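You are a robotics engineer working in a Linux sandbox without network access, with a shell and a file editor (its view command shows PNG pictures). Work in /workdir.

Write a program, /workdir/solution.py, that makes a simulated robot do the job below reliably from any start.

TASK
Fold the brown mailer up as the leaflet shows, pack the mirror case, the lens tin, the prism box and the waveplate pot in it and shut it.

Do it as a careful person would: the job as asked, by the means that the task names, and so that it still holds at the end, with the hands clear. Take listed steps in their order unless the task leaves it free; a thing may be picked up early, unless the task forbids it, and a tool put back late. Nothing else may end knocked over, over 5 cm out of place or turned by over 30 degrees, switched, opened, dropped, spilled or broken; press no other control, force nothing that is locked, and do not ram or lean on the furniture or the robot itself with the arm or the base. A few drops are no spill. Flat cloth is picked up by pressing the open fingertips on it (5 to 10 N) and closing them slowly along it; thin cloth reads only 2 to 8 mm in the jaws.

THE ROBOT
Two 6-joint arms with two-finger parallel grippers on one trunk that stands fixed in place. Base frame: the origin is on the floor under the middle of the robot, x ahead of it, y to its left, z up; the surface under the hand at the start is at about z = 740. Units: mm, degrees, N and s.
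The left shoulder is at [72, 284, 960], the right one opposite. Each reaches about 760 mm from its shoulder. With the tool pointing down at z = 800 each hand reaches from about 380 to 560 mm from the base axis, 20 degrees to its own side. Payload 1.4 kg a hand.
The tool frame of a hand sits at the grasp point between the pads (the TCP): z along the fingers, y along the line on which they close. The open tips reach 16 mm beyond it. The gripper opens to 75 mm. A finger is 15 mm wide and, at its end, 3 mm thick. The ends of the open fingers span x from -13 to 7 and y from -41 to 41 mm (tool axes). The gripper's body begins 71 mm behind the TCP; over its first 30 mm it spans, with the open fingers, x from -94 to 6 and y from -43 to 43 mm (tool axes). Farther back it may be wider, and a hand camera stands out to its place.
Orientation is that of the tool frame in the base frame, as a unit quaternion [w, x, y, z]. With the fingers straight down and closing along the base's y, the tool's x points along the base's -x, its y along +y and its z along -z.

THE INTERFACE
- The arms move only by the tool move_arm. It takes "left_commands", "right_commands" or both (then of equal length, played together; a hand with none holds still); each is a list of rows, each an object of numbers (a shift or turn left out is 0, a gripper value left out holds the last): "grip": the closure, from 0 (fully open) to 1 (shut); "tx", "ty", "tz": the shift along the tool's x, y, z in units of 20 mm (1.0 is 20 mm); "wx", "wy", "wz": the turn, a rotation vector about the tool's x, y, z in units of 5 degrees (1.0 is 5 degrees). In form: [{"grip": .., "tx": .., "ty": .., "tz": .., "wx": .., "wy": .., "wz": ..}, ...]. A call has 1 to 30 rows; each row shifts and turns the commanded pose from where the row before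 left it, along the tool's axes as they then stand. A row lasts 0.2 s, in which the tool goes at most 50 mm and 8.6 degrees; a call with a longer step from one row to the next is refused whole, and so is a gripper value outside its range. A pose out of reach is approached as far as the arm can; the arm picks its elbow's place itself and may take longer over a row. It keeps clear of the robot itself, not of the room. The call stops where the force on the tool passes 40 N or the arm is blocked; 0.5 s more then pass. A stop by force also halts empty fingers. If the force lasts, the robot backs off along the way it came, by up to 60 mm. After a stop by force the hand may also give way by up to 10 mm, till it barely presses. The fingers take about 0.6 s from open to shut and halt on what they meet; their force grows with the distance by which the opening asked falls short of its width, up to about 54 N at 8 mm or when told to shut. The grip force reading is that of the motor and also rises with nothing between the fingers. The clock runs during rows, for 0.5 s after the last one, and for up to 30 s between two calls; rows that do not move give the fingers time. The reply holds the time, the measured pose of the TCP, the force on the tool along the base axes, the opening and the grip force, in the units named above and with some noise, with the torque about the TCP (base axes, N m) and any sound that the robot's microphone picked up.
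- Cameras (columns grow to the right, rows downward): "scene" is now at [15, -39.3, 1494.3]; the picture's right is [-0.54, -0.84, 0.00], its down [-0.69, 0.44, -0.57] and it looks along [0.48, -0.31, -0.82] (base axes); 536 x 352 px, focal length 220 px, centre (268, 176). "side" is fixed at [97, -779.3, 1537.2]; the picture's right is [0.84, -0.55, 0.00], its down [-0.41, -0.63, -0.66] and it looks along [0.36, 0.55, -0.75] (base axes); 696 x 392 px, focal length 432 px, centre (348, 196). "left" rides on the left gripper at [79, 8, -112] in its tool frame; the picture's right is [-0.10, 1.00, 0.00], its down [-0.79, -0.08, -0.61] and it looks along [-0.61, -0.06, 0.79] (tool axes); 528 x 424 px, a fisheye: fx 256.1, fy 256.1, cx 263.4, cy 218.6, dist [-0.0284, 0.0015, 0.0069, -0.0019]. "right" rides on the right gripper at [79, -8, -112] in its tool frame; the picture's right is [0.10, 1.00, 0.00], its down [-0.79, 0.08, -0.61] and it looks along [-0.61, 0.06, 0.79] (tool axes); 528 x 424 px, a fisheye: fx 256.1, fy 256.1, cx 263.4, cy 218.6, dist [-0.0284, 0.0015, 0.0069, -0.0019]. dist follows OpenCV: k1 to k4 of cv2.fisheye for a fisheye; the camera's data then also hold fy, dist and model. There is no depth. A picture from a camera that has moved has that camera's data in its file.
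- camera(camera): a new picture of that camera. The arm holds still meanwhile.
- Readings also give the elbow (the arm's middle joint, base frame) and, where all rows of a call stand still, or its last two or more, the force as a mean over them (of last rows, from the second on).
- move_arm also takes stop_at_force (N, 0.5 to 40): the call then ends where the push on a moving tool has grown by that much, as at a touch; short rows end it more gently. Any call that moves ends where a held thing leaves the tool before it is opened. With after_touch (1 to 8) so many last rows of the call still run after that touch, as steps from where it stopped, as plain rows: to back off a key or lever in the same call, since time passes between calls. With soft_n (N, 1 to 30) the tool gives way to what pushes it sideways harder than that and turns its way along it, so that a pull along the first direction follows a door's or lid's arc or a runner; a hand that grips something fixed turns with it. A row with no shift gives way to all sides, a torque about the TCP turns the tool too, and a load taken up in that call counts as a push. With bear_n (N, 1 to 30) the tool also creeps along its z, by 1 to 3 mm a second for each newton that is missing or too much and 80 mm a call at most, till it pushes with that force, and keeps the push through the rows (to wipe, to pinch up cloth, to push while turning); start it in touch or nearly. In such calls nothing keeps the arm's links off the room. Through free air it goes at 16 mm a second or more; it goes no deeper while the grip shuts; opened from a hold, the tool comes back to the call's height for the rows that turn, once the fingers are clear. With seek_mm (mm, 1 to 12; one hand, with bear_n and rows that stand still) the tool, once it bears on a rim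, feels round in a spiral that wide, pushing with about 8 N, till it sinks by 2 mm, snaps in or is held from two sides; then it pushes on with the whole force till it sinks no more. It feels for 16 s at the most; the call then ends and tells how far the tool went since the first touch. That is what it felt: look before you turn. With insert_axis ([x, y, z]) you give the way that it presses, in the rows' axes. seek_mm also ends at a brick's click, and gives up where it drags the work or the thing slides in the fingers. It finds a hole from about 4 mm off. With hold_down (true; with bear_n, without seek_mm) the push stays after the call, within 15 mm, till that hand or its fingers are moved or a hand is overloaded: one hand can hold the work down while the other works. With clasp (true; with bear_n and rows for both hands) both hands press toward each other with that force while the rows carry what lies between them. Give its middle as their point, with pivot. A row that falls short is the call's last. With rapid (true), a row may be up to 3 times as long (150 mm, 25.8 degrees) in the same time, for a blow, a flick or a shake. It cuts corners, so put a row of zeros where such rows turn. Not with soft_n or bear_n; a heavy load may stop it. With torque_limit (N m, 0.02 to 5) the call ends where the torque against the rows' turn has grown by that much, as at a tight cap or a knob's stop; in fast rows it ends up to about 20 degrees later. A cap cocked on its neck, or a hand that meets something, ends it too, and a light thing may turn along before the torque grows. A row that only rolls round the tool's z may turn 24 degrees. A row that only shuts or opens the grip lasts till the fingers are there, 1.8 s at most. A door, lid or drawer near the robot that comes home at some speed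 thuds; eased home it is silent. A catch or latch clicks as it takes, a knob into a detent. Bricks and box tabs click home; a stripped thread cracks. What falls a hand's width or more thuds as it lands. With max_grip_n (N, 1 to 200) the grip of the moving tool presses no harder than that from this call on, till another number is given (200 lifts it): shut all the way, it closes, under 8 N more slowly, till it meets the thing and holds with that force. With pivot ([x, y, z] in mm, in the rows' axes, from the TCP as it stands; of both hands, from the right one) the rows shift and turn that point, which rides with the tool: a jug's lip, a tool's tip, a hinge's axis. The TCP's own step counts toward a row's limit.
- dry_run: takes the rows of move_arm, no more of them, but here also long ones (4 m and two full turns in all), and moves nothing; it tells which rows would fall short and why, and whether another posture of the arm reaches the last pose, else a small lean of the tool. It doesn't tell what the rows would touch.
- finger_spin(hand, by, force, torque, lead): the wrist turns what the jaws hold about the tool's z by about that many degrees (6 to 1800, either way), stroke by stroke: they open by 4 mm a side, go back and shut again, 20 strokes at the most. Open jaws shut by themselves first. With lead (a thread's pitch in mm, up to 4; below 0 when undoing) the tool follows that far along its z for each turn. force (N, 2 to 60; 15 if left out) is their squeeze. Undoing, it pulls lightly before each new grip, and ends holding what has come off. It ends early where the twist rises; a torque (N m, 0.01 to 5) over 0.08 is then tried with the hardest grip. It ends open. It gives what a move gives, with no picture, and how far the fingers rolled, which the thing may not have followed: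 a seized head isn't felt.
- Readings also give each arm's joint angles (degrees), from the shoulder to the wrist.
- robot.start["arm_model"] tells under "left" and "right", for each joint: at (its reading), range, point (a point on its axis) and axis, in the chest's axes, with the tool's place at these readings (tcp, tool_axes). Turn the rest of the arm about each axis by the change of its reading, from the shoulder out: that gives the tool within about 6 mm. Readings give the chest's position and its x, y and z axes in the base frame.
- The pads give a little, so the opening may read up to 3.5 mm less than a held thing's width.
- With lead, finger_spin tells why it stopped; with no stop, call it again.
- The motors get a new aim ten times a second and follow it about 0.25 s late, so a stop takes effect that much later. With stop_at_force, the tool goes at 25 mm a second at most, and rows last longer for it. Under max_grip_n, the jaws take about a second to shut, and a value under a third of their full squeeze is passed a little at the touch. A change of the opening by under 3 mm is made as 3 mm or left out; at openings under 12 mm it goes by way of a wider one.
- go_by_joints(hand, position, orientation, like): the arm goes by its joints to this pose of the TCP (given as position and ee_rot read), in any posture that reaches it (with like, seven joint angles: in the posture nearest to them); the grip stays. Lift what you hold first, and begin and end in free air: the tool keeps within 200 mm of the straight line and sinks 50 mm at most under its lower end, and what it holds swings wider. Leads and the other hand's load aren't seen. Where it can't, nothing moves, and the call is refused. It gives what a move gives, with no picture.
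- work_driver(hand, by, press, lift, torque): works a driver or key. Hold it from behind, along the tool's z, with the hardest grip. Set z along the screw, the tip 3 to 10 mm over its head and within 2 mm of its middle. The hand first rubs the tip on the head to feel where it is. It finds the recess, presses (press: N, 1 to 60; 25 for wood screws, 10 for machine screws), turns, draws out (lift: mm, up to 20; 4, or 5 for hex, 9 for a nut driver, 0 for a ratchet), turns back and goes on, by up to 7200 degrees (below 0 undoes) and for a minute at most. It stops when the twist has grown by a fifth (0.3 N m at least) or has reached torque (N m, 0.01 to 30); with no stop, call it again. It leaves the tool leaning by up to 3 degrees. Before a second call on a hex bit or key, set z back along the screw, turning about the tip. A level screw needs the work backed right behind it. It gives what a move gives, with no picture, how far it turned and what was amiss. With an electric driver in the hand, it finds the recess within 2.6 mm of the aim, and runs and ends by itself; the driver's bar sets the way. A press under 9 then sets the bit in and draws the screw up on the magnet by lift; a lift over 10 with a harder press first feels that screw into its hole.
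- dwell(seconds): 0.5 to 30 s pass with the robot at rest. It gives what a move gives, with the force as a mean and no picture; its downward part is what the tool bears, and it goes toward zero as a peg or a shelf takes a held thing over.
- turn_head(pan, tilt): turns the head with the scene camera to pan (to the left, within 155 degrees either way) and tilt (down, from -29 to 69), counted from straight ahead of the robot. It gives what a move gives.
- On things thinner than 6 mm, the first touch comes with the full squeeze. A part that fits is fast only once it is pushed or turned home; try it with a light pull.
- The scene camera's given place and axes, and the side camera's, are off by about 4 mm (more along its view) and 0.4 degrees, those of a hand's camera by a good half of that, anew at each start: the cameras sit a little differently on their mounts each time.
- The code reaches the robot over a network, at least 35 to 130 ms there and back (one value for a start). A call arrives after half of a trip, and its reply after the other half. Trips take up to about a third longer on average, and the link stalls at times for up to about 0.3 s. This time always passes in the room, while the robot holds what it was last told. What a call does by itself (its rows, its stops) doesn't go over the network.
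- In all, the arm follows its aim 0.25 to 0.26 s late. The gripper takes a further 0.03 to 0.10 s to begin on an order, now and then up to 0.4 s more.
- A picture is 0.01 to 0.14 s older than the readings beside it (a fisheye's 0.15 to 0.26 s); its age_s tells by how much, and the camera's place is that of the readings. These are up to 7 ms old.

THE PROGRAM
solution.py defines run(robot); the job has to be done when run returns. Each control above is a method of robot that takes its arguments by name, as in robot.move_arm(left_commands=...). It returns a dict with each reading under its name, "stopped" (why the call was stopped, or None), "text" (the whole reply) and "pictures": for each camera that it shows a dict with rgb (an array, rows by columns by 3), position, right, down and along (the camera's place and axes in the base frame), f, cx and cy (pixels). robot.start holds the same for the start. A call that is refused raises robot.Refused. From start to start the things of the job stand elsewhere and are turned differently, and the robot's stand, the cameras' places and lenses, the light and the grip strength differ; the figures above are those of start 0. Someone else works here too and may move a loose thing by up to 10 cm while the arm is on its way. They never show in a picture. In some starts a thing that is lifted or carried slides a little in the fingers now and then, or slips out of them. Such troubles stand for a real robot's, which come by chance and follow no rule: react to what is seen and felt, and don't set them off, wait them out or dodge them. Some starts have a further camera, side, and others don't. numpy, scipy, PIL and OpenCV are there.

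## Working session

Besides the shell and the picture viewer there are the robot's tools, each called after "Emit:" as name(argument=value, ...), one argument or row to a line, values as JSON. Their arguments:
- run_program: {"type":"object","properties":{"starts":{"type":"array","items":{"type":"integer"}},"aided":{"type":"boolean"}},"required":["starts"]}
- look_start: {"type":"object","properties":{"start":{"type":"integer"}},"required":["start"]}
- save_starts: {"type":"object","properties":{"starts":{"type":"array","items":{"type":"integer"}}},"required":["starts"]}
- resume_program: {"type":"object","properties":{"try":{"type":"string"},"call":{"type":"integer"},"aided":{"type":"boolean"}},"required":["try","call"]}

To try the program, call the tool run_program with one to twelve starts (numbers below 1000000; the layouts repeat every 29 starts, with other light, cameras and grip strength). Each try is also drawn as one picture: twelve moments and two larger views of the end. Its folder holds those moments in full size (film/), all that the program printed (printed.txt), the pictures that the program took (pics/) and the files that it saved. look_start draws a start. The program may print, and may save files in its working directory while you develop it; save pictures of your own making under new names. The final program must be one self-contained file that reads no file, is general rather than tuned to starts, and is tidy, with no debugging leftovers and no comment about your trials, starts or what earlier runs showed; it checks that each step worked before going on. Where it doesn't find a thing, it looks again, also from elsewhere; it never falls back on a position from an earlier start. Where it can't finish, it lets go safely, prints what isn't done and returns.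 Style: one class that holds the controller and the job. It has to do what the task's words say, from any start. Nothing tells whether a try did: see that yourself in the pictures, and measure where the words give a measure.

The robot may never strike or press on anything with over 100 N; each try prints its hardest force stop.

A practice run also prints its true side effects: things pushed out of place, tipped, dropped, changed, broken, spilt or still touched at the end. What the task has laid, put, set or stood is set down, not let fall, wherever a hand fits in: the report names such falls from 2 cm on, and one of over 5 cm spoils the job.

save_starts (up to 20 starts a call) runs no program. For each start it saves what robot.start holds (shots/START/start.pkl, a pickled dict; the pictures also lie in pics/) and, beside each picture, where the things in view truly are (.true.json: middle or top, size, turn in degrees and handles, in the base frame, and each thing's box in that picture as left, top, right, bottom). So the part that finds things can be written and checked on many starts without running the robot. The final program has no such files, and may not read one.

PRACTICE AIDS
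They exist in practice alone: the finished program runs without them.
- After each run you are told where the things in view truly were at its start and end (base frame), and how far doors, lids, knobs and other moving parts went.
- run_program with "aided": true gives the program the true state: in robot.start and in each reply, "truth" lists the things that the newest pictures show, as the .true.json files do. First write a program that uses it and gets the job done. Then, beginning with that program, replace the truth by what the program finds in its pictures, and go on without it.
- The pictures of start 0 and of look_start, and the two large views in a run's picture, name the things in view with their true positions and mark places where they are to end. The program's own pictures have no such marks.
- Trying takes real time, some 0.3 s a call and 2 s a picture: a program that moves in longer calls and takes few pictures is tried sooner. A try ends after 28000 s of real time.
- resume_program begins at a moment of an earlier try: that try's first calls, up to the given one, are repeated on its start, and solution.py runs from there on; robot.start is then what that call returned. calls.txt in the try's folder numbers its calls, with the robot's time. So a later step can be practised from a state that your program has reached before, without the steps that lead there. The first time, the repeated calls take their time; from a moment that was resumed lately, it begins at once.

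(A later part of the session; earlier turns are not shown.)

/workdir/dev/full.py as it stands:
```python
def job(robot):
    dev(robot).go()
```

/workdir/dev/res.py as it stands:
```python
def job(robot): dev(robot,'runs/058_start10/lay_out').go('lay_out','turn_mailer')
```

View /workdir/tmp/a.png

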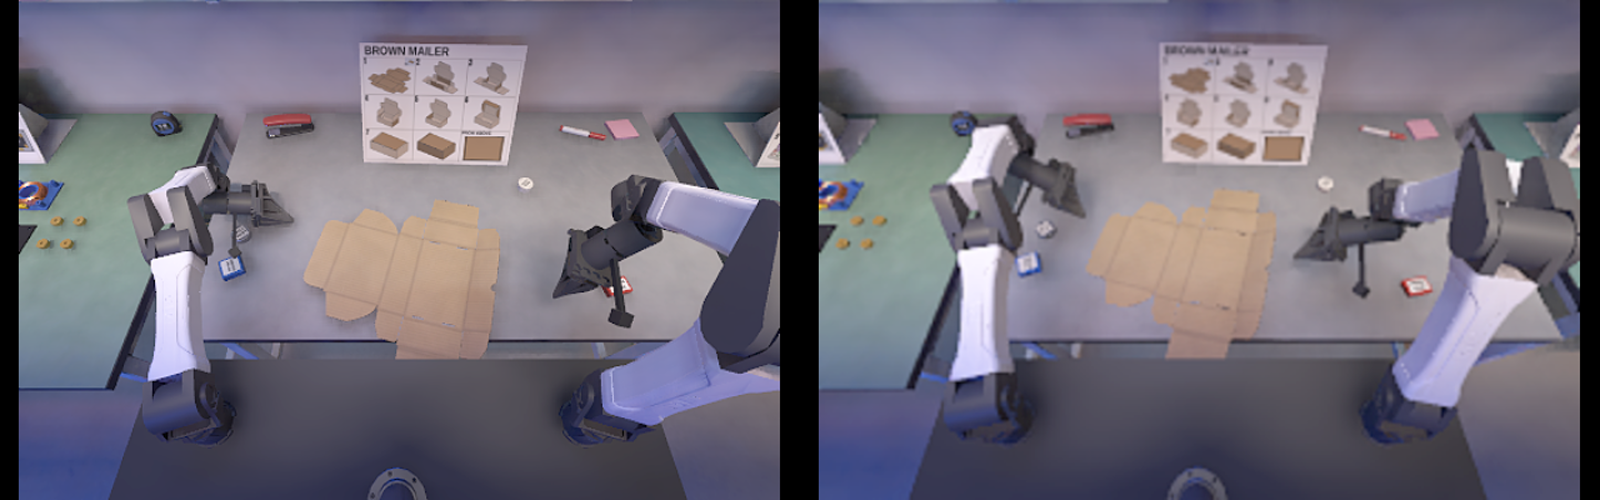

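```bash
cd /workdir && wc -l src/* dev/devx.py dev/full.py && cat mk.sh res.sh
```

```text
  312 src/a_head.py
  381 src/b_arm.py
  324 src/c_fold.py
  140 src/d_see.py
  240 src/e_things.py
  258 src/f_job.py
   72 dev/devx.py
    2 dev/full.py
 1729 total
#!/bin/bash
cd /workdir; cat src/[a-y]_*.py dev/devx.py "$@" > solution.py; python3 -m py_compile solution.py; date
#!/bin/bash
# ./res.sh RUN STATE [UNTIL] : builds a solution.py that goes on after a kept state
cd /workdir; R=$(ls -d runs/$1*); U=None; [ -n "$3" ] && U="'$3'"
echo "def job(robot): dev(robot,'$R/$2').go('$2',$U)" > dev/res.py; ./mk.sh dev/res.py; echo $R; grep "== state $2 " $R/notes.txt
```

```bash
cd /workdir && cat src/a_head.py src/b_arm.py
```

```text
"""Folds a roll-end mailer from its flat blank, packs four things in it and shuts it.

Units are mm, degrees and N. The mailer frame has its origin on the table under the middle
of the mailer's floor, +Y toward the lid, +X to the right of that and +Z up.
"""
import re
from itertools import product
from types import SimpleNamespace

import cv2
import numpy as np
from scipy.ndimage import gaussian_filter1d
from scipy.optimize import least_squares
from scipy.spatial.transform import Rotation

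HANDS = ('left', 'right')
SIDE = {'left': -1, 'right': 1}
OTHER = {'left': 'right', 'right': 'left'}
TABLE = 740.0
CARD = 3.0
TIP = 16.0
WORLD = np.eye(4)
PLATE = np.array([(-200, -420, 860), (165, 420, 895)])     # a box round the plate that the arms stand on
MAP_LOW, MAP_SIZE, MAP_STEP = np.array([100., -800.]), (800, 1600), 4.     # the map of the table

JOINTS = [0, 1, 3, 4, 5, 6]                                  # the readings that are real joints
PLAY = np.array([.18, .6, .35, .38, .3, .33])                # how far friction leaves each joint behind
STIFFNESS = np.array([72., 72., 72., 9., 9., 9.]) * 1000     # N mm per radian
FLEX = .11                                                   # what the links add to the motors' give
# Errors of an arm's readings: joint zeros, tilt of its foot, sag of two joints, seat of its camera.
ERROR_MEAN = np.r_[np.zeros(8), .15, .6, np.zeros(6)]
ERROR_SPREAD = np.r_[[4.] * 6, .7, .7, .15, .2, 2.5, 2.5, 3., .3, .3, .3]

# The mailer's panels: the panel each hangs on, a point of the crease, the crease's axis and the corners.
PANELS = {
    'floor': (None, None, None, [(-108.2, -66.4), (108.2, -66.4), (108.2, 66.4), (-108.2, 66.4)]),
    'front wall': ('floor', (0, -66.4), (-1, 0), [(-104.8, -129), (104.8, -129), (104.8, -66.4), (-104.8, -66.4)]),
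    'back wall': ('floor', (0, 66.4), (1, 0), [(-104.8, 66.4), (104.8, 66.4), (104.8, 129), (-104.8, 129)]),
    'lid': ('back wall', (0, 129), (1, 0), [(-96.6, 129), (96.6, 129), (96.6, 258.6), (-96.6, 258.6)]),
    'tuck flap': ('lid', (0, 258.6), (1, 0), [(-92.3, 258.6), (92.3, 258.6), (91.8, 302), (87, 311), (77, 315.6),
                                              (-77, 315.6), (-87, 311), (-91.8, 302)]),
}
SIDE_PANELS = {
    'front ear': ('front wall', [(104.8, -69.5), (104.8, -127.2), (142, -124.8), (167, -111.3), (167, -69.5)]),
    'back ear': ('back wall', [(104.8, 69.5), (104.8, 127.2), (142, 124.8), (167, 111.3), (167, 69.5)]),
    'outer wall': ('floor', [(108.2, -68), (108.2, 68), (171.2, 68), (171.2, -68)]),
    'wall top': ('outer wall', [(171.2, -63.6), (171.2, 63.6), (178, 63.6), (178, -63.6)]),
    'inner wall': ('wall top', [(178, -63.4), (178, 63.4), (238.8, 60.7), (238.8, -60.7)]),
    'wing': ('lid', [(96.6, 131), (96.6, 252.5), (150.7, 233.5), (150.7, 186.7), (134.8, 158.5), (117, 139.3)]),
}
PANELS.update({f'{hand} {name}': (parent if parent in PANELS else f'{hand} {parent}', (side * corners[0][0], 0),
                                  (0, -side), np.multiply(corners, (side, 1)))
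               for hand, side in SIDE.items() for name, (parent, corners) in SIDE_PANELS.items()})
MIDDLE = (0, 60, 0)       # the middle of the flat blank
# The lies [x, y, yaw] at which the mailer is worked on: sideways, by the hand at its front, and with the lid at the back.
SIDEWAYS = {'right': np.array([395., -40., -12.]), 'left': np.array([395., 40., 192.])}
UPRIGHT = np.array([380., 0., -90.])
# Views of the flat blank for the left hand: x, y, z, heading, lean ahead and lean outward.
FIRST_VIEWS = [(310, 150, 884, 0, 10, 0), (330, 100, 834, -75, 0, 0), (310, 120, 810, -20, -15, 0), (400, 120, 840, -30, 0, 25)]
SECOND_VIEWS = [(330, 60, 830, -75, 0, 0), (370, 170, 820, -15, -5, 40), (400, 20, 860, -90, 0, 25), (300, 40, 830, 0, -15, 0)]

# The things: length, width, whether round, colour against the table's, and the size of the white label.
THINGS = {
    'prism box': (58, 40, False, (1.05, .3, .25), (48, 31)),
    'waveplate pot': (42, 42, True, (1.45, 1.45, 1.45), (28, 28)),
    'mirror case': (52, 52, False, (.3, .55, 1.1), (41, 41)),
    'lens tin': (48, 48, True, (1.05, 1.05, 1.15), (33, 33)),
}
HEIGHT = 18.
SHADE = 9.                # what changes more slowly than over this length is taken for shade
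PITCHES = (15, 25, 0, 35, 45, -15, -28, -36)    # how a hand may lean to shift a thing, the best first
# Where each thing is lowered into the mailer (X, Y), to which Y it is then eased, and the hand's pitch.
SLOTS = {
    'prism box': (-26, 23, 29, 35),
    'waveplate pot': (26, 27, 33, 35),
    'mirror case': (33, -26, -23, 19),
    'lens tin': (-34, -28, -26, 19),
}

# Views of the table for the left hand, when a thing is missing: x, y, z and heading.
SEARCH_VIEWS = [(310, 130, 900, 60), (310, 400, 900, -80), (420, 420, 900, 20), (450, 200, 900, 0)]

# Cut edges of the right half of the flat blank, anticlockwise.
OUTLINE = [
    [(11, -129), (104, -129)],
    [(106, -127.2), (142, -124.8), (167, -111.3), (167, -73)],
    [(180, -63.4), (238.8, -60.7), (238.8, -48)],
    [(238.8, -22), (238.8, 22)],
    [(238.8, 48), (238.8, 60.7), (180, 63.4)],
    [(167, 73), (167, 111.3), (142, 124.8), (115, 126.7)],
    [(117, 139.3), (134.8, 158.5), (150.7, 186.7), (150.7, 233.5), (98, 252)],
    [(92.3, 262), (91.8, 300)],
    [(77, 315.6), (0, 315.6)],
]


def pose(place=(0, 0, 0), axes=np.eye(3)):
    matrix = np.eye(4)
    matrix[:3, :3], matrix[:3, 3] = axes, place
    return matrix


def turn(x=0., y=0., z=0.):
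    """The rotation matrix of a rotation vector in degrees."""
    return cv2.Rodrigues(np.radians(np.array([x, y, z], float)))[0]


def turn_of(axes):
    """The rotation vector, in degrees, of a rotation matrix."""
    return np.degrees(Rotation.from_matrix(axes[:3, :3]).as_rotvec())


def shift(values):
    """The pose of three shifts and a rotation vector."""
    return pose(values[:3], turn(*values[3:]))


def flat(x, y, yaw):
    """The frame of something that lies on the table."""
    return pose((x, y, TABLE), turn(z=yaw))


def yaw_of(frame):
    return np.degrees(np.arctan2(frame[1, 0], frame[0, 0]))


def wrap(angle, period=360):
    return (angle + period / 2) % period - period / 2


def inverse(frame):
    return pose(-frame[:3, :3].T @ frame[:3, 3], frame[:3, :3].T)


def apply(frame, points):
    return np.asarray(points, float) @ frame[:3, :3].T + frame[:3, 3]


def unit(vector):
    vector = np.asarray(vector, float)
    return vector / (np.linalg.norm(vector, axis=-1, keepdims=True) + 1e-12)


def polar(angle):
    return np.array([np.cos(np.radians(angle)), np.sin(np.radians(angle))])


def lean(heading, x=0., y=0.):
    """Tool axes: fingers down, the gripper's body toward the heading, then leant toward x and y."""
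    return turn(-y, x) @ turn(z=heading) @ np.diag([-1., 1., -1.])


def aim(point, axes, force=(0, 0, 0), width=None, finger=0.):
    """A waypoint: a fingertip at a point, pushing with a force. finger is the tip's y on the tool."""
    place = np.asarray(point, float) - axes @ (0, finger, TIP)
    return SimpleNamespace(pose=pose(place, axes), force=np.asarray(force, float), width=width)


def blend(first, second, share):
    """The waypoint part of the way from one waypoint to another."""
    a, b = first.pose, second.pose
    axes = a[:3, :3] @ turn(*share * turn_of(inverse(a) @ b))
    tips = apply(a, (0, 0, TIP)) * (1 - share) + apply(b, (0, 0, TIP)) * share
    return aim(tips, axes, first.force * (1 - share) + second.force * share,
               first.width * (1 - share) + second.width * share)


def swept(hinge, axis, angle, radius, behind=0.):
    """A point on a panel that has turned up about a hinge, or behind it, and the panel's normal there.

    axis is the level direction in which the panel points at an angle of zero.
    """
    (cos, sin), axis, up = polar(angle), np.asarray(axis, float), np.array([0, 0, 1.])
    along, normal = cos * axis + sin * up, cos * up - sin * axis
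    return hinge + radius * along - behind * normal, normal, along


def camera_pose(picture):
    axes = np.array([picture['right'], picture['down'], picture['along']]).T
    return pose(picture['position'], Rotation.from_matrix(axes).as_matrix())


def project(picture, camera, points):
    """The pixels of points, which are given in the same frame as the camera's pose."""
    seen = (points - camera[:3, 3]) @ camera[:3, :3]
    if picture.get('model') == 'fisheye':
        radius = np.hypot(seen[..., 0], seen[..., 1]) + 1e-9
        angle = np.arctan2(radius, seen[..., 2])
        bent = angle * np.polyval([*picture['dist'][::-1], 1], angle ** 2)
        scale = np.where(angle < 1.4, bent / radius, 1e3)
    else:
        scale = 1 / np.maximum(seen[..., 2], 1e-3)
    focal = (picture['f'], picture.get('fy', picture['f']))
    return seen[..., :2] * scale[..., None] * focal + (picture['cx'], picture['cy'])


def rays(picture, camera, pixels):
    """The directions in which a camera sees these pixels."""
    focal = (picture['f'], picture.get('fy', picture['f']))
    plane = (np.asarray(pixels, float) - (picture['cx'], picture['cy'])) / focal
    depth = np.ones(plane.shape[:-1])
    if picture.get('model') == 'fisheye':
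        angle = bent = np.linalg.norm(plane, axis=-1) + 1e-9
        for _ in range(5):
            angle = bent / np.polyval([*picture['dist'][::-1], 1], angle ** 2)
        depth = bent / np.tan(angle)
    return unit(np.concatenate([plane, depth[..., None]], -1)) @ camera[:3, :3].T


def on_level(picture, camera, pixels, height):
    """Where the rays of these pixels meet a level plane."""
    directions = rays(picture, camera, pixels)
    return camera[:3, 3] + directions * (height - camera[2, 3]) / np.minimum(directions[..., 2:], -1e-3)


def top_view(picture, camera, low, size, step, level=TABLE):
    """The picture laid onto a level plane, in square pixels from a low corner on: columns along x, rows along y."""
    x, y = np.meshgrid(*[start + step * np.arange(int(length / step)) for start, length in zip(low, size)])
    pixels = project(picture, camera, np.stack([x, y, np.full(x.shape, level)], -1))
    image = cv2.remap(picture['rgb'].astype(np.float32), np.clip(pixels, -9, 9999).astype(np.float32), None, cv2.INTER_CUBIC)
    return np.maximum(image, 0) + 4


def cast(camera, points, level=TABLE):
    """Where a camera sees these points against a level plane."""
    eye = camera[:3, 3]
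    return eye[:2] + (points[..., :2] - eye[:2]) * (eye[2] - level) / (eye[2] - points[..., 2:])


def fill(image, corners, value=1):
    """Paints the convex hull of corners given in pixels."""
    cv2.fillConvexPoly(image, cv2.convexHull(np.round(np.multiply(corners, 16)).astype(np.int32)), value, shift=4)


def blur(image, sigma):
    return cv2.GaussianBlur(image.astype(np.float32), (0, 0), sigma)


def grow(mask, radius):
    return cv2.distanceTransform((~mask).astype(np.uint8), cv2.DIST_L2, 5) <= radius


def footprint(name, place=(0, 0, 0), margin=0.):
    """Points round a thing that lies at a place [x, y, yaw]."""
    length, width, is_round = THINGS[name][:3]
    if is_round:
        points = (length / 2 + margin) * polar(np.arange(0, 360, 15)).T
    else:
        points = np.array([(1, 1), (-1, 1), (-1, -1), (1, -1)]) * (length / 2 + margin, width / 2 + margin)
    return points @ turn(z=place[2])[:2, :2].T + place[:2]


def thing_template(name, yaw, drift, step):
    """How a thing looks in a top view at the level of its top, as logarithms. Its foot lies off by drift."""
    colour, label = THINGS[name][3:]
    size = int(80 / step) | 1
    image = np.ones((size * 4, size * 4, 3), np.float32)
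    top = footprint(name, (0, 0, yaw))
    label = np.array([(1, 1), (-1, 1), (-1, -1), (1, -1)]) * label / 2 @ turn(z=yaw)[:2, :2].T
    for corners, paint in ((np.r_[top, top + drift], np.minimum(colour, 1.15) * .62), (top, colour),
                           (label, [1.45] * 3), (label * .7, [1.15] * 3)):
        fill(image, corners * 4 / step + size * 2 - .5, np.array(paint, float).tolist())
    image = np.log(blur(cv2.resize(image, (size, size), interpolation=cv2.INTER_AREA), 1))
    return image - blur(image, SHADE / step)


def creases(**values):
    """Values by the names of the panels."""
    return {name.replace('_', ' '): value for name, value in values.items()}


def panel_frames(angles):
    """Where each panel of the flat blank has got to, in the mailer frame, with the creases at these angles."""
    frames = {}
    for name, (parent, crease, axis, _) in PANELS.items():
        frames[name] = frames.get(parent, WORLD)
        if angles.get(name):
            axes, point = turn(*np.multiply(axis, angles[name])), np.array([*crease, CARD / 2])
            frames[name] = frames[parent] @ pose(point - axes @ point, axes)
    return frames


def panel_corners(angles):
    """The corners of both faces of each panel."""
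    return [apply(frame, [(x, y, z) for x, y in PANELS[name][3] for z in (0, CARD)])
            for name, frame in panel_frames(angles).items()]


def panel_distances(angles, points):
    """How far points are from the nearest panel."""
    distances = []
    for name, frame in panel_frames(angles).items():
        local, outline = apply(inverse(frame), points), np.array(PANELS[name][3])
        distances.append(np.linalg.norm(local - np.clip(local, (*outline.min(0), 0), (*outline.max(0), CARD)), axis=-1))
    return np.min(distances, 0)


def plate_distances(points):
    return np.linalg.norm(points - np.clip(points, *PLATE), axis=-1)


def outline_points(step=4):
    """Points on the top of the flat blank's cut edges, and the edges' outward normals."""
    points, normals = [], []
    for line in OUTLINE:
        for a, b in zip(np.array(line[:-1], float), np.array(line[1:], float)):
            length, along = np.linalg.norm(b - a), unit(b - a)
            for distance in np.linspace(3, length - 3, int((length - 6) / step) + 1):
                points.append([*(a + distance * along), CARD])
                normals.append([along[1], -along[0], 0])
    return [np.r_[half, np.multiply(half, (-1, 1, 1))] for half in (points, normals)]


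class MailerPacker:
    """Drives the two arms and does the job. A step that cannot be done raises a RuntimeError."""

    def __init__(self, robot):
        self.robot = robot
        self.now = robot.start
        self.arms = {hand: self.new_arm(hand) for hand in HANDS}
        self.mailer = flat(420, 0, 0)   # the mailer frame in the base frame
        self.angles = {}          # how far the mailer's creases are folded
        self.eye_error = np.zeros(6)   # how the scene camera sits off its given pose
        self.side = 1             # -1 while waypoints are mirrored, for the mailer's other side
        self.views = []           # where the hand cameras stood over the flat blank
        self.lies = []            # the places [x, y, yaw] at which the flat blank has lain
        self.things = {}          # the places [x, y, yaw] of the things that are not packed yet
< truncated lines 328-459 >
... width=arm.width)]
            for point in path + path[-1:] * (count - len(path)):
                route.append(self.in_base(point, frame))
                route[-1].width = route[-2].width if point.width is None else point.width
        steps = {hand: [(self.arms[hand].joints,)] for hand in paths}
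        for leg in range(count):
            legs = {hand: route[leg:leg + 2] for hand, route in routes.items()}
            size = max(max(np.linalg.norm(b.pose[:3, 3] - a.pose[:3, 3]) / mm, np.linalg.norm(b.force - a.force) / 3,
                           np.linalg.norm(turn_of(inverse(a.pose) @ b.pose)) / degrees) for a, b in legs.values())
            for hand, (a, b) in legs.items():
                for share in np.linspace(0, 1, int(size - 1e-3) + 2)[1:]:
                    step = blend(a, b, share)
                    joints, miss = self.solve(hand, step.pose, steps[hand][-1][0])
                    if miss > 6:
                        raise RuntimeError(f'the {hand} hand cannot reach {step.pose[:3, 3].round()}')
                    steps[hand].append((joints, step.force, step.width))
        return self.send({hand: [self.command(hand, *step) for step in route[1:] + route[-1:] * still]
                          for hand, route in steps.items()})

    def spheres(self, hand, joints):
        """Spheres [x, y, z, radius] that together hold an arm at these joints."""
        tool, points, directions = self.true_chain(hand, joints)
        half = self.arms[hand].width / 2
        housing = points[4] + 64 * directions[4] * np.sign(directions[4] @ (points[4] - points[5]))
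        wrist, palm, camera, bracket, *fingers = apply(tool, [
            (-44, 0, -200), (-44, 0, -95), (84, 0, -116), (0, 0, -120),
            (-30, -half - 10, -60), (-30, half + 10, -60), (0, -half, 8), (0, half, 8)])
        links = [(points[1], 42, points[2], 42), (points[2], 42, points[3], 42), (points[3], 42, housing, 40),
                 (points[4], 40, points[5], 42), (points[5], 42, palm, 52), (camera, 22, bracket, 12),
                 (fingers[0], 36, fingers[2], 10), (fingers[1], 36, fingers[3], 10)]
        return np.concatenate([np.linspace((*a, first), (*b, second), 7) for a, first, b, second in links])

    def clearance(self, hand, postures, obstacle):
        """How far an arm keeps from the mailer, the things on the table and some spheres, in each of these postures."""
        spheres = np.array([self.spheres(hand, joints) for joints in postures])
        points = spheres[..., :3]
        apart = (np.linalg.norm(points[:, :, None] - obstacle[:, :3], axis=-1) - obstacle[:, 3]).min(-1)
        card = panel_distances(self.angles, apply(inverse(self.mailer), points))
        return (np.min([apart, card, plate_distances(points) + 20, points[..., 2] - TABLE - HEIGHT], 0) - spheres[..., 3]).min(1)

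    def swing(self, goals, frame=None, still=0):
        """Takes hands by their joints to a waypoint each, and lifts the arms on the way as far as they need it."""
        routes, widths = {}, {}
        for hand, goal in goals.items():
            goal, start = self.in_base(goal, frame), self.arms[hand].joints
            end, miss = self.posture(hand, goal.pose)
            if miss > 6:
                raise RuntimeError(f'the {hand} hand cannot reach {goal.pose[:3, 3].round()}')
            other = self.spheres(OTHER[hand], self.arms[OTHER[hand]].joints)
            wanted, tried = min(25, self.clearance(hand, [start, end], other).min() - 3), []
            for lifts in sorted(product(range(0, 37, 12), repeat=2), key=sum):
                corners = [start, *(np.array([start, end]) - np.outer(lifts, np.eye(6)[1])), end]
                route = np.concatenate([np.linspace(a, b, int(np.ceil(np.abs(b - a).max() / 5)) + 1)[1:]
                                        for a, b in zip(corners, corners[1:])] + [[end]])
                tried.append((self.clearance(hand, route, other).min(), route))
                if tried[-1][0] >= wanted:
                    break
            gap, routes[hand] = max(tried, key=lambda entry: entry[0])
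            widths[hand] = self.arms[hand].width if goal.width is None else goal.width
            self.remark(gap < 8, f'swing {hand} gap {gap:.0f} wanted {wanted:.0f} lifts {lifts}')
        rows = max(map(len, routes.values())) + still
        return self.send({hand: [self.command(hand, route[min(row, len(route) - 1)], np.zeros(3), widths[hand])
                                 for row in range(rows)] for hand, route in routes.items()})

    def command(self, hand, joints, force, width):
        """The pose to ask for, so that the soft arm reaches these joints and pushes with this force."""
        arm = self.arms[hand]
        before = arm.command
        tool, points, directions = self.chain(hand, joints)
        torques = (np.cross(apply(tool, (0, 0, TIP)) - points, force) * directions).sum(1)
        arm.slack = np.clip(arm.slack + (joints - arm.joints) / .05, -1, 1)
        asked = joints + arm.slack * PLAY + np.degrees(torques / STIFFNESS)
        arm.command = self.chain(hand, np.clip(asked, *(arm.limits + (.3, -.3)).T))[0]
        arm.joints, arm.force, arm.width = joints, force, width
        return before, arm.command, width

    def send(self, commands):
        """Plays commands in as many rows and calls as they take. Tells whether nothing stopped them."""
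        commands = {hand: list(route) for hand, route in commands.items()}
        while commands[next(iter(commands))]:
            rows, owners = {hand: [] for hand in commands}, []
            for index, together in enumerate(zip(*commands.values())):
                changes = [inverse(before) @ after for before, after, _ in together]
                parts = int(max(max(np.linalg.norm(change[:3, 3]) / 48, np.linalg.norm(turn_of(change)) / 8.3)
                                for change in changes)) + 1
                if len(owners) + parts > 30:
                    break
                owners += [index] * parts
                for hand, change, (_, _, width) in zip(commands, changes, together):
                    spin = turn_of(change) / parts
                    for part in range(parts):
                        values = np.r_[turn(*-part * spin) @ change[:3, 3] / parts / 20, spin / 5,
                                       np.clip(1 - width / 75, 0, 1)]
                        rows[hand].append(dict(zip(('tx', 'ty', 'tz', 'wx', 'wy', 'wz', 'grip'), values.tolist())))
            reply = self.call('move_arm', **{hand + '_commands': part for hand, part in rows.items()})
            lost = re.search(r'row (\d+).*left the tool', reply['stopped'] or '')
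            if (reply['stopped'] and (self.carrying or not lost)) or any('out of reach' in key for key in reply):
                for hand in HANDS:
                    self.resync(hand)
                return False
            done = owners[min(int(lost[1]), len(owners)) - 1] if lost else owners[-1] + 1
            for hand, route in commands.items():
                del route[:done]
                if lost:
                    route[0] = (self.read_tool(hand), *route[0][1:])
            if lost and len(commands) == 1:
                idle = OTHER[hand]
                self.send({idle: [(self.read_tool(idle), self.arms[idle].command, self.arms[idle].width)]})
        return True

    def guide(self, paths, axes, frame=None, **pace):
        """Goes through waypoints one by one, and makes up along these axes for what the soft arms are off at each."""
        frame = self.work() if frame is None else frame
        offsets = {hand: np.zeros(3) for hand in paths}
        for points in zip(*paths.values()):
            for _ in range(2):
                self.move({hand: [SimpleNamespace(pose=pose(offsets[hand]) @ point.pose, force=point.force, width=point.width)]
                           for hand, point in zip(paths, points)}, frame, **pace)
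                misses = [(apply(point.pose, (0, 0, TIP)) - apply(inverse(frame) @ self.tool(hand), (0, 0, TIP))) * axes
                          for hand, point in zip(paths, points)]
                for hand, miss in zip(paths, misses):
                    offsets[hand] = np.clip(offsets[hand] + .7 * miss, -12, 12)
                if np.abs(misses).max() < 4:
                    break
            self.note('guide %s' % offsets[hand].round(), *paths)

    def reaches(self, hand, waypoint, frame=WORLD):
        """Whether a hand gets to a waypoint with ease, and keeps clear of the robot there."""
        target = frame @ waypoint.pose
        joints, miss = self.posture(hand, target)
        low, high = self.arms[hand].limits.T
        wrist, spheres = apply(target, (-44, 0, -250)), self.spheres(hand, joints)[21:]
        return (miss < .5 and (joints > low + 5).all() and (joints < high - 5).all() and joints[2] > 33
                and np.hypot(*(wrist - self.arms[hand].points[0])[:2]) > 190
                and (plate_distances(spheres[:, :3]) > spheres[:, 3]).all())

    def facing(self, hand, point):
        """The direction and the distance of a point from an arm's foot."""
        away = (np.asarray(point)[..., :2] - self.arms[hand].points[0][:2]).T
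        return np.degrees(np.arctan2(away[1], away[0])).T, np.hypot(*away).T

    def home(self, *hands):
        """Takes hands that are in free air out to their sides, clear of the scene camera's view."""
        self.swing({hand: aim((240, -SIDE[hand] * 470, 970), lean(-SIDE[hand] * 30), width=75)
                    for hand in hands or HANDS}, WORLD)
        self.anchor(*hands or HANDS)

    def anchor(self, *hands):
        """Gives hands in free air their command anew as a pose, since it drifts over many relative steps."""
        for hand in hands:
            arm = self.arms[hand]
            x, y, z, w = Rotation.from_matrix(arm.command[:3, :3]).as_quat().tolist()
            self.call('go_by_joints', hand=hand, position=arm.command[:3, 3].tolist(), orientation=[w, x, y, z],
                      like=self.now[hand + '_joint angles'])

    # ------------------------------------------------------------------ the flat blank

    def look(self, hand):
        """A picture from a hand's camera, with the camera's true pose in the base frame."""
        picture = self.call('camera', camera=hand)['pictures'][hand]
        picture['mount'] = inverse(self.read_tool(hand)) @ camera_pose(picture)
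        picture['joints'] = self.read_joints(hand)
        return picture, self.tool(hand) @ picture['mount'] @ shift(self.arms[hand].errors[10:])

    @staticmethod
    def card_edges(picture, camera, points, normals, reach):
        """Searches across the expected cut edges for the step from brown card to the table."""
        image = cv2.GaussianBlur(picture['rgb'].astype(np.float32), (0, 0), .6)
        pixels = project(picture, camera, points)
        along = unit(project(picture, camera, points + np.cross((0, 0, .5), normals)) - pixels)
        across = along[:, ::-1] * (1, -1)
        across *= np.sign((across * (project(picture, camera, points + normals / 2) - pixels)).sum(1))[:, None]
        offsets = np.arange(-reach - 6, reach + 6.1, .5)
        line = pixels[:, None] + across[:, None] * offsets[:, None]
        profile = np.mean([cv2.remap(image, (line + side * along[:, None]).astype(np.float32), None,
                                     cv2.INTER_LINEAR) for side in (-1, 0, 1)], 0)
        smooth = gaussian_filter1d(profile, 1.5, axis=1) + 5
        inside, outside = smooth[:, 4:-20], smooth[:, 20:-4]
        warmth = outside[..., 0] / outside[..., 2]
        likely = ((inside[..., 0] / inside[..., 2] > 1.22 * warmth) & (inside[..., 0] > 45)
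                  & (outside.mean(-1) > .55 * inside.mean(-1)))
        fall = -gaussian_filter1d(profile, 1.5, axis=1, order=1)[:, 12:-12]
        fall = (fall[..., 0] - .7 * np.median(warmth[likely] if likely.any() else 1) * fall[..., 2]) / inside[..., 0]
        each = np.arange(len(points))
        best = np.clip(np.where(likely, fall, 0).argmax(1), 1, fall.shape[1] - 2)
        before, peak, after = (fall[each, best + i] for i in (-1, 0, 1))
        found = likely[each, best] & (peak > .02) & (peak > before) & (peak > after)
        distance = offsets[12:-12][best] + .25 * (before - after) / np.minimum(before - 2 * peak + after, -1e-9)
        return found, (pixels + across * distance[:, None])[found], across[found]

    def fit_blank(self, picture, camera, reaches=(25, 18, 10, 6, 4, 3, 3)):
        """Refines a camera's pose in the mailer frame on the flat blank's outline; counts the points that fit."""
        points, normals = outline_points()
        for reach in reaches:
            found, edges, across = self.card_edges(picture, camera, points, normals, reach)
            for _ in range(5):
                misses = [((project(picture, camera @ shift(change), points[found]) - edges) * across).sum(1)
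                          for change in np.r_[np.zeros((1, 6)), .01 * np.eye(6)]]
                slopes = (np.array(misses[1:]) - misses[0]) / .01
                weighted = slopes / (1 + (misses[0] / max(.5, reach / 6)) ** 2)
                damping = np.diag([.01] * 3 + [.1] * 3)
                camera = camera @ shift(-np.linalg.solve(weighted @ slopes.T + damping, weighted @ misses[0]))
        return camera, int((np.abs(misses[0]) < .5).sum())

    def fit_arms(self):
        """Finds the arms' errors and the blank's places that explain all views of the blank."""
        guesses = np.ravel(self.lies)

        def misses(values):
            errors, lies = dict(zip(HANDS, values[:32].reshape(2, 16))), values[32:].reshape(-1, 3)
            result = [(errors[hand] - ERROR_MEAN) / ERROR_SPREAD for hand in HANDS]
            result.append(((lies - guesses.reshape(-1, 3)) / (8, 8, .7)).ravel())
            for hand, lie, picture, camera in self.views:
                seen = flat(*lies[lie]) @ camera @ inverse(picture['mount'] @ shift(errors[hand][10:]))
                change = inverse(seen) @ self.true_chain(hand, picture['joints'], errors[hand])[0]
                result.append(np.r_[change[:3, 3] / .6, turn_of(change) / .12])
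            return np.concatenate(result)

        start = np.r_[self.arms['left'].errors, self.arms['right'].errors, guesses]
        fit = least_squares(misses, start, loss='soft_l1', f_scale=2.5, max_nfev=25, ftol=1e-4)
        for hand, errors in zip(HANDS, fit.x[:32].reshape(2, 16)):
            self.arms[hand].errors = errors
        self.placed = flat(*fit.x[-3:])
        return fit

    def view_blank(self, hand):
        """Takes a view of the flat blank with a hand's camera and learns from it."""
        picture, camera = self.look(hand)
        camera, count = self.fit_blank(picture, inverse(self.mailer) @ camera)
        if count < 90:
            return False
        self.views.append((hand, len(self.lies) - 1, picture, camera))
        self.fit_arms()
        self.mailer = self.placed
        return True
```

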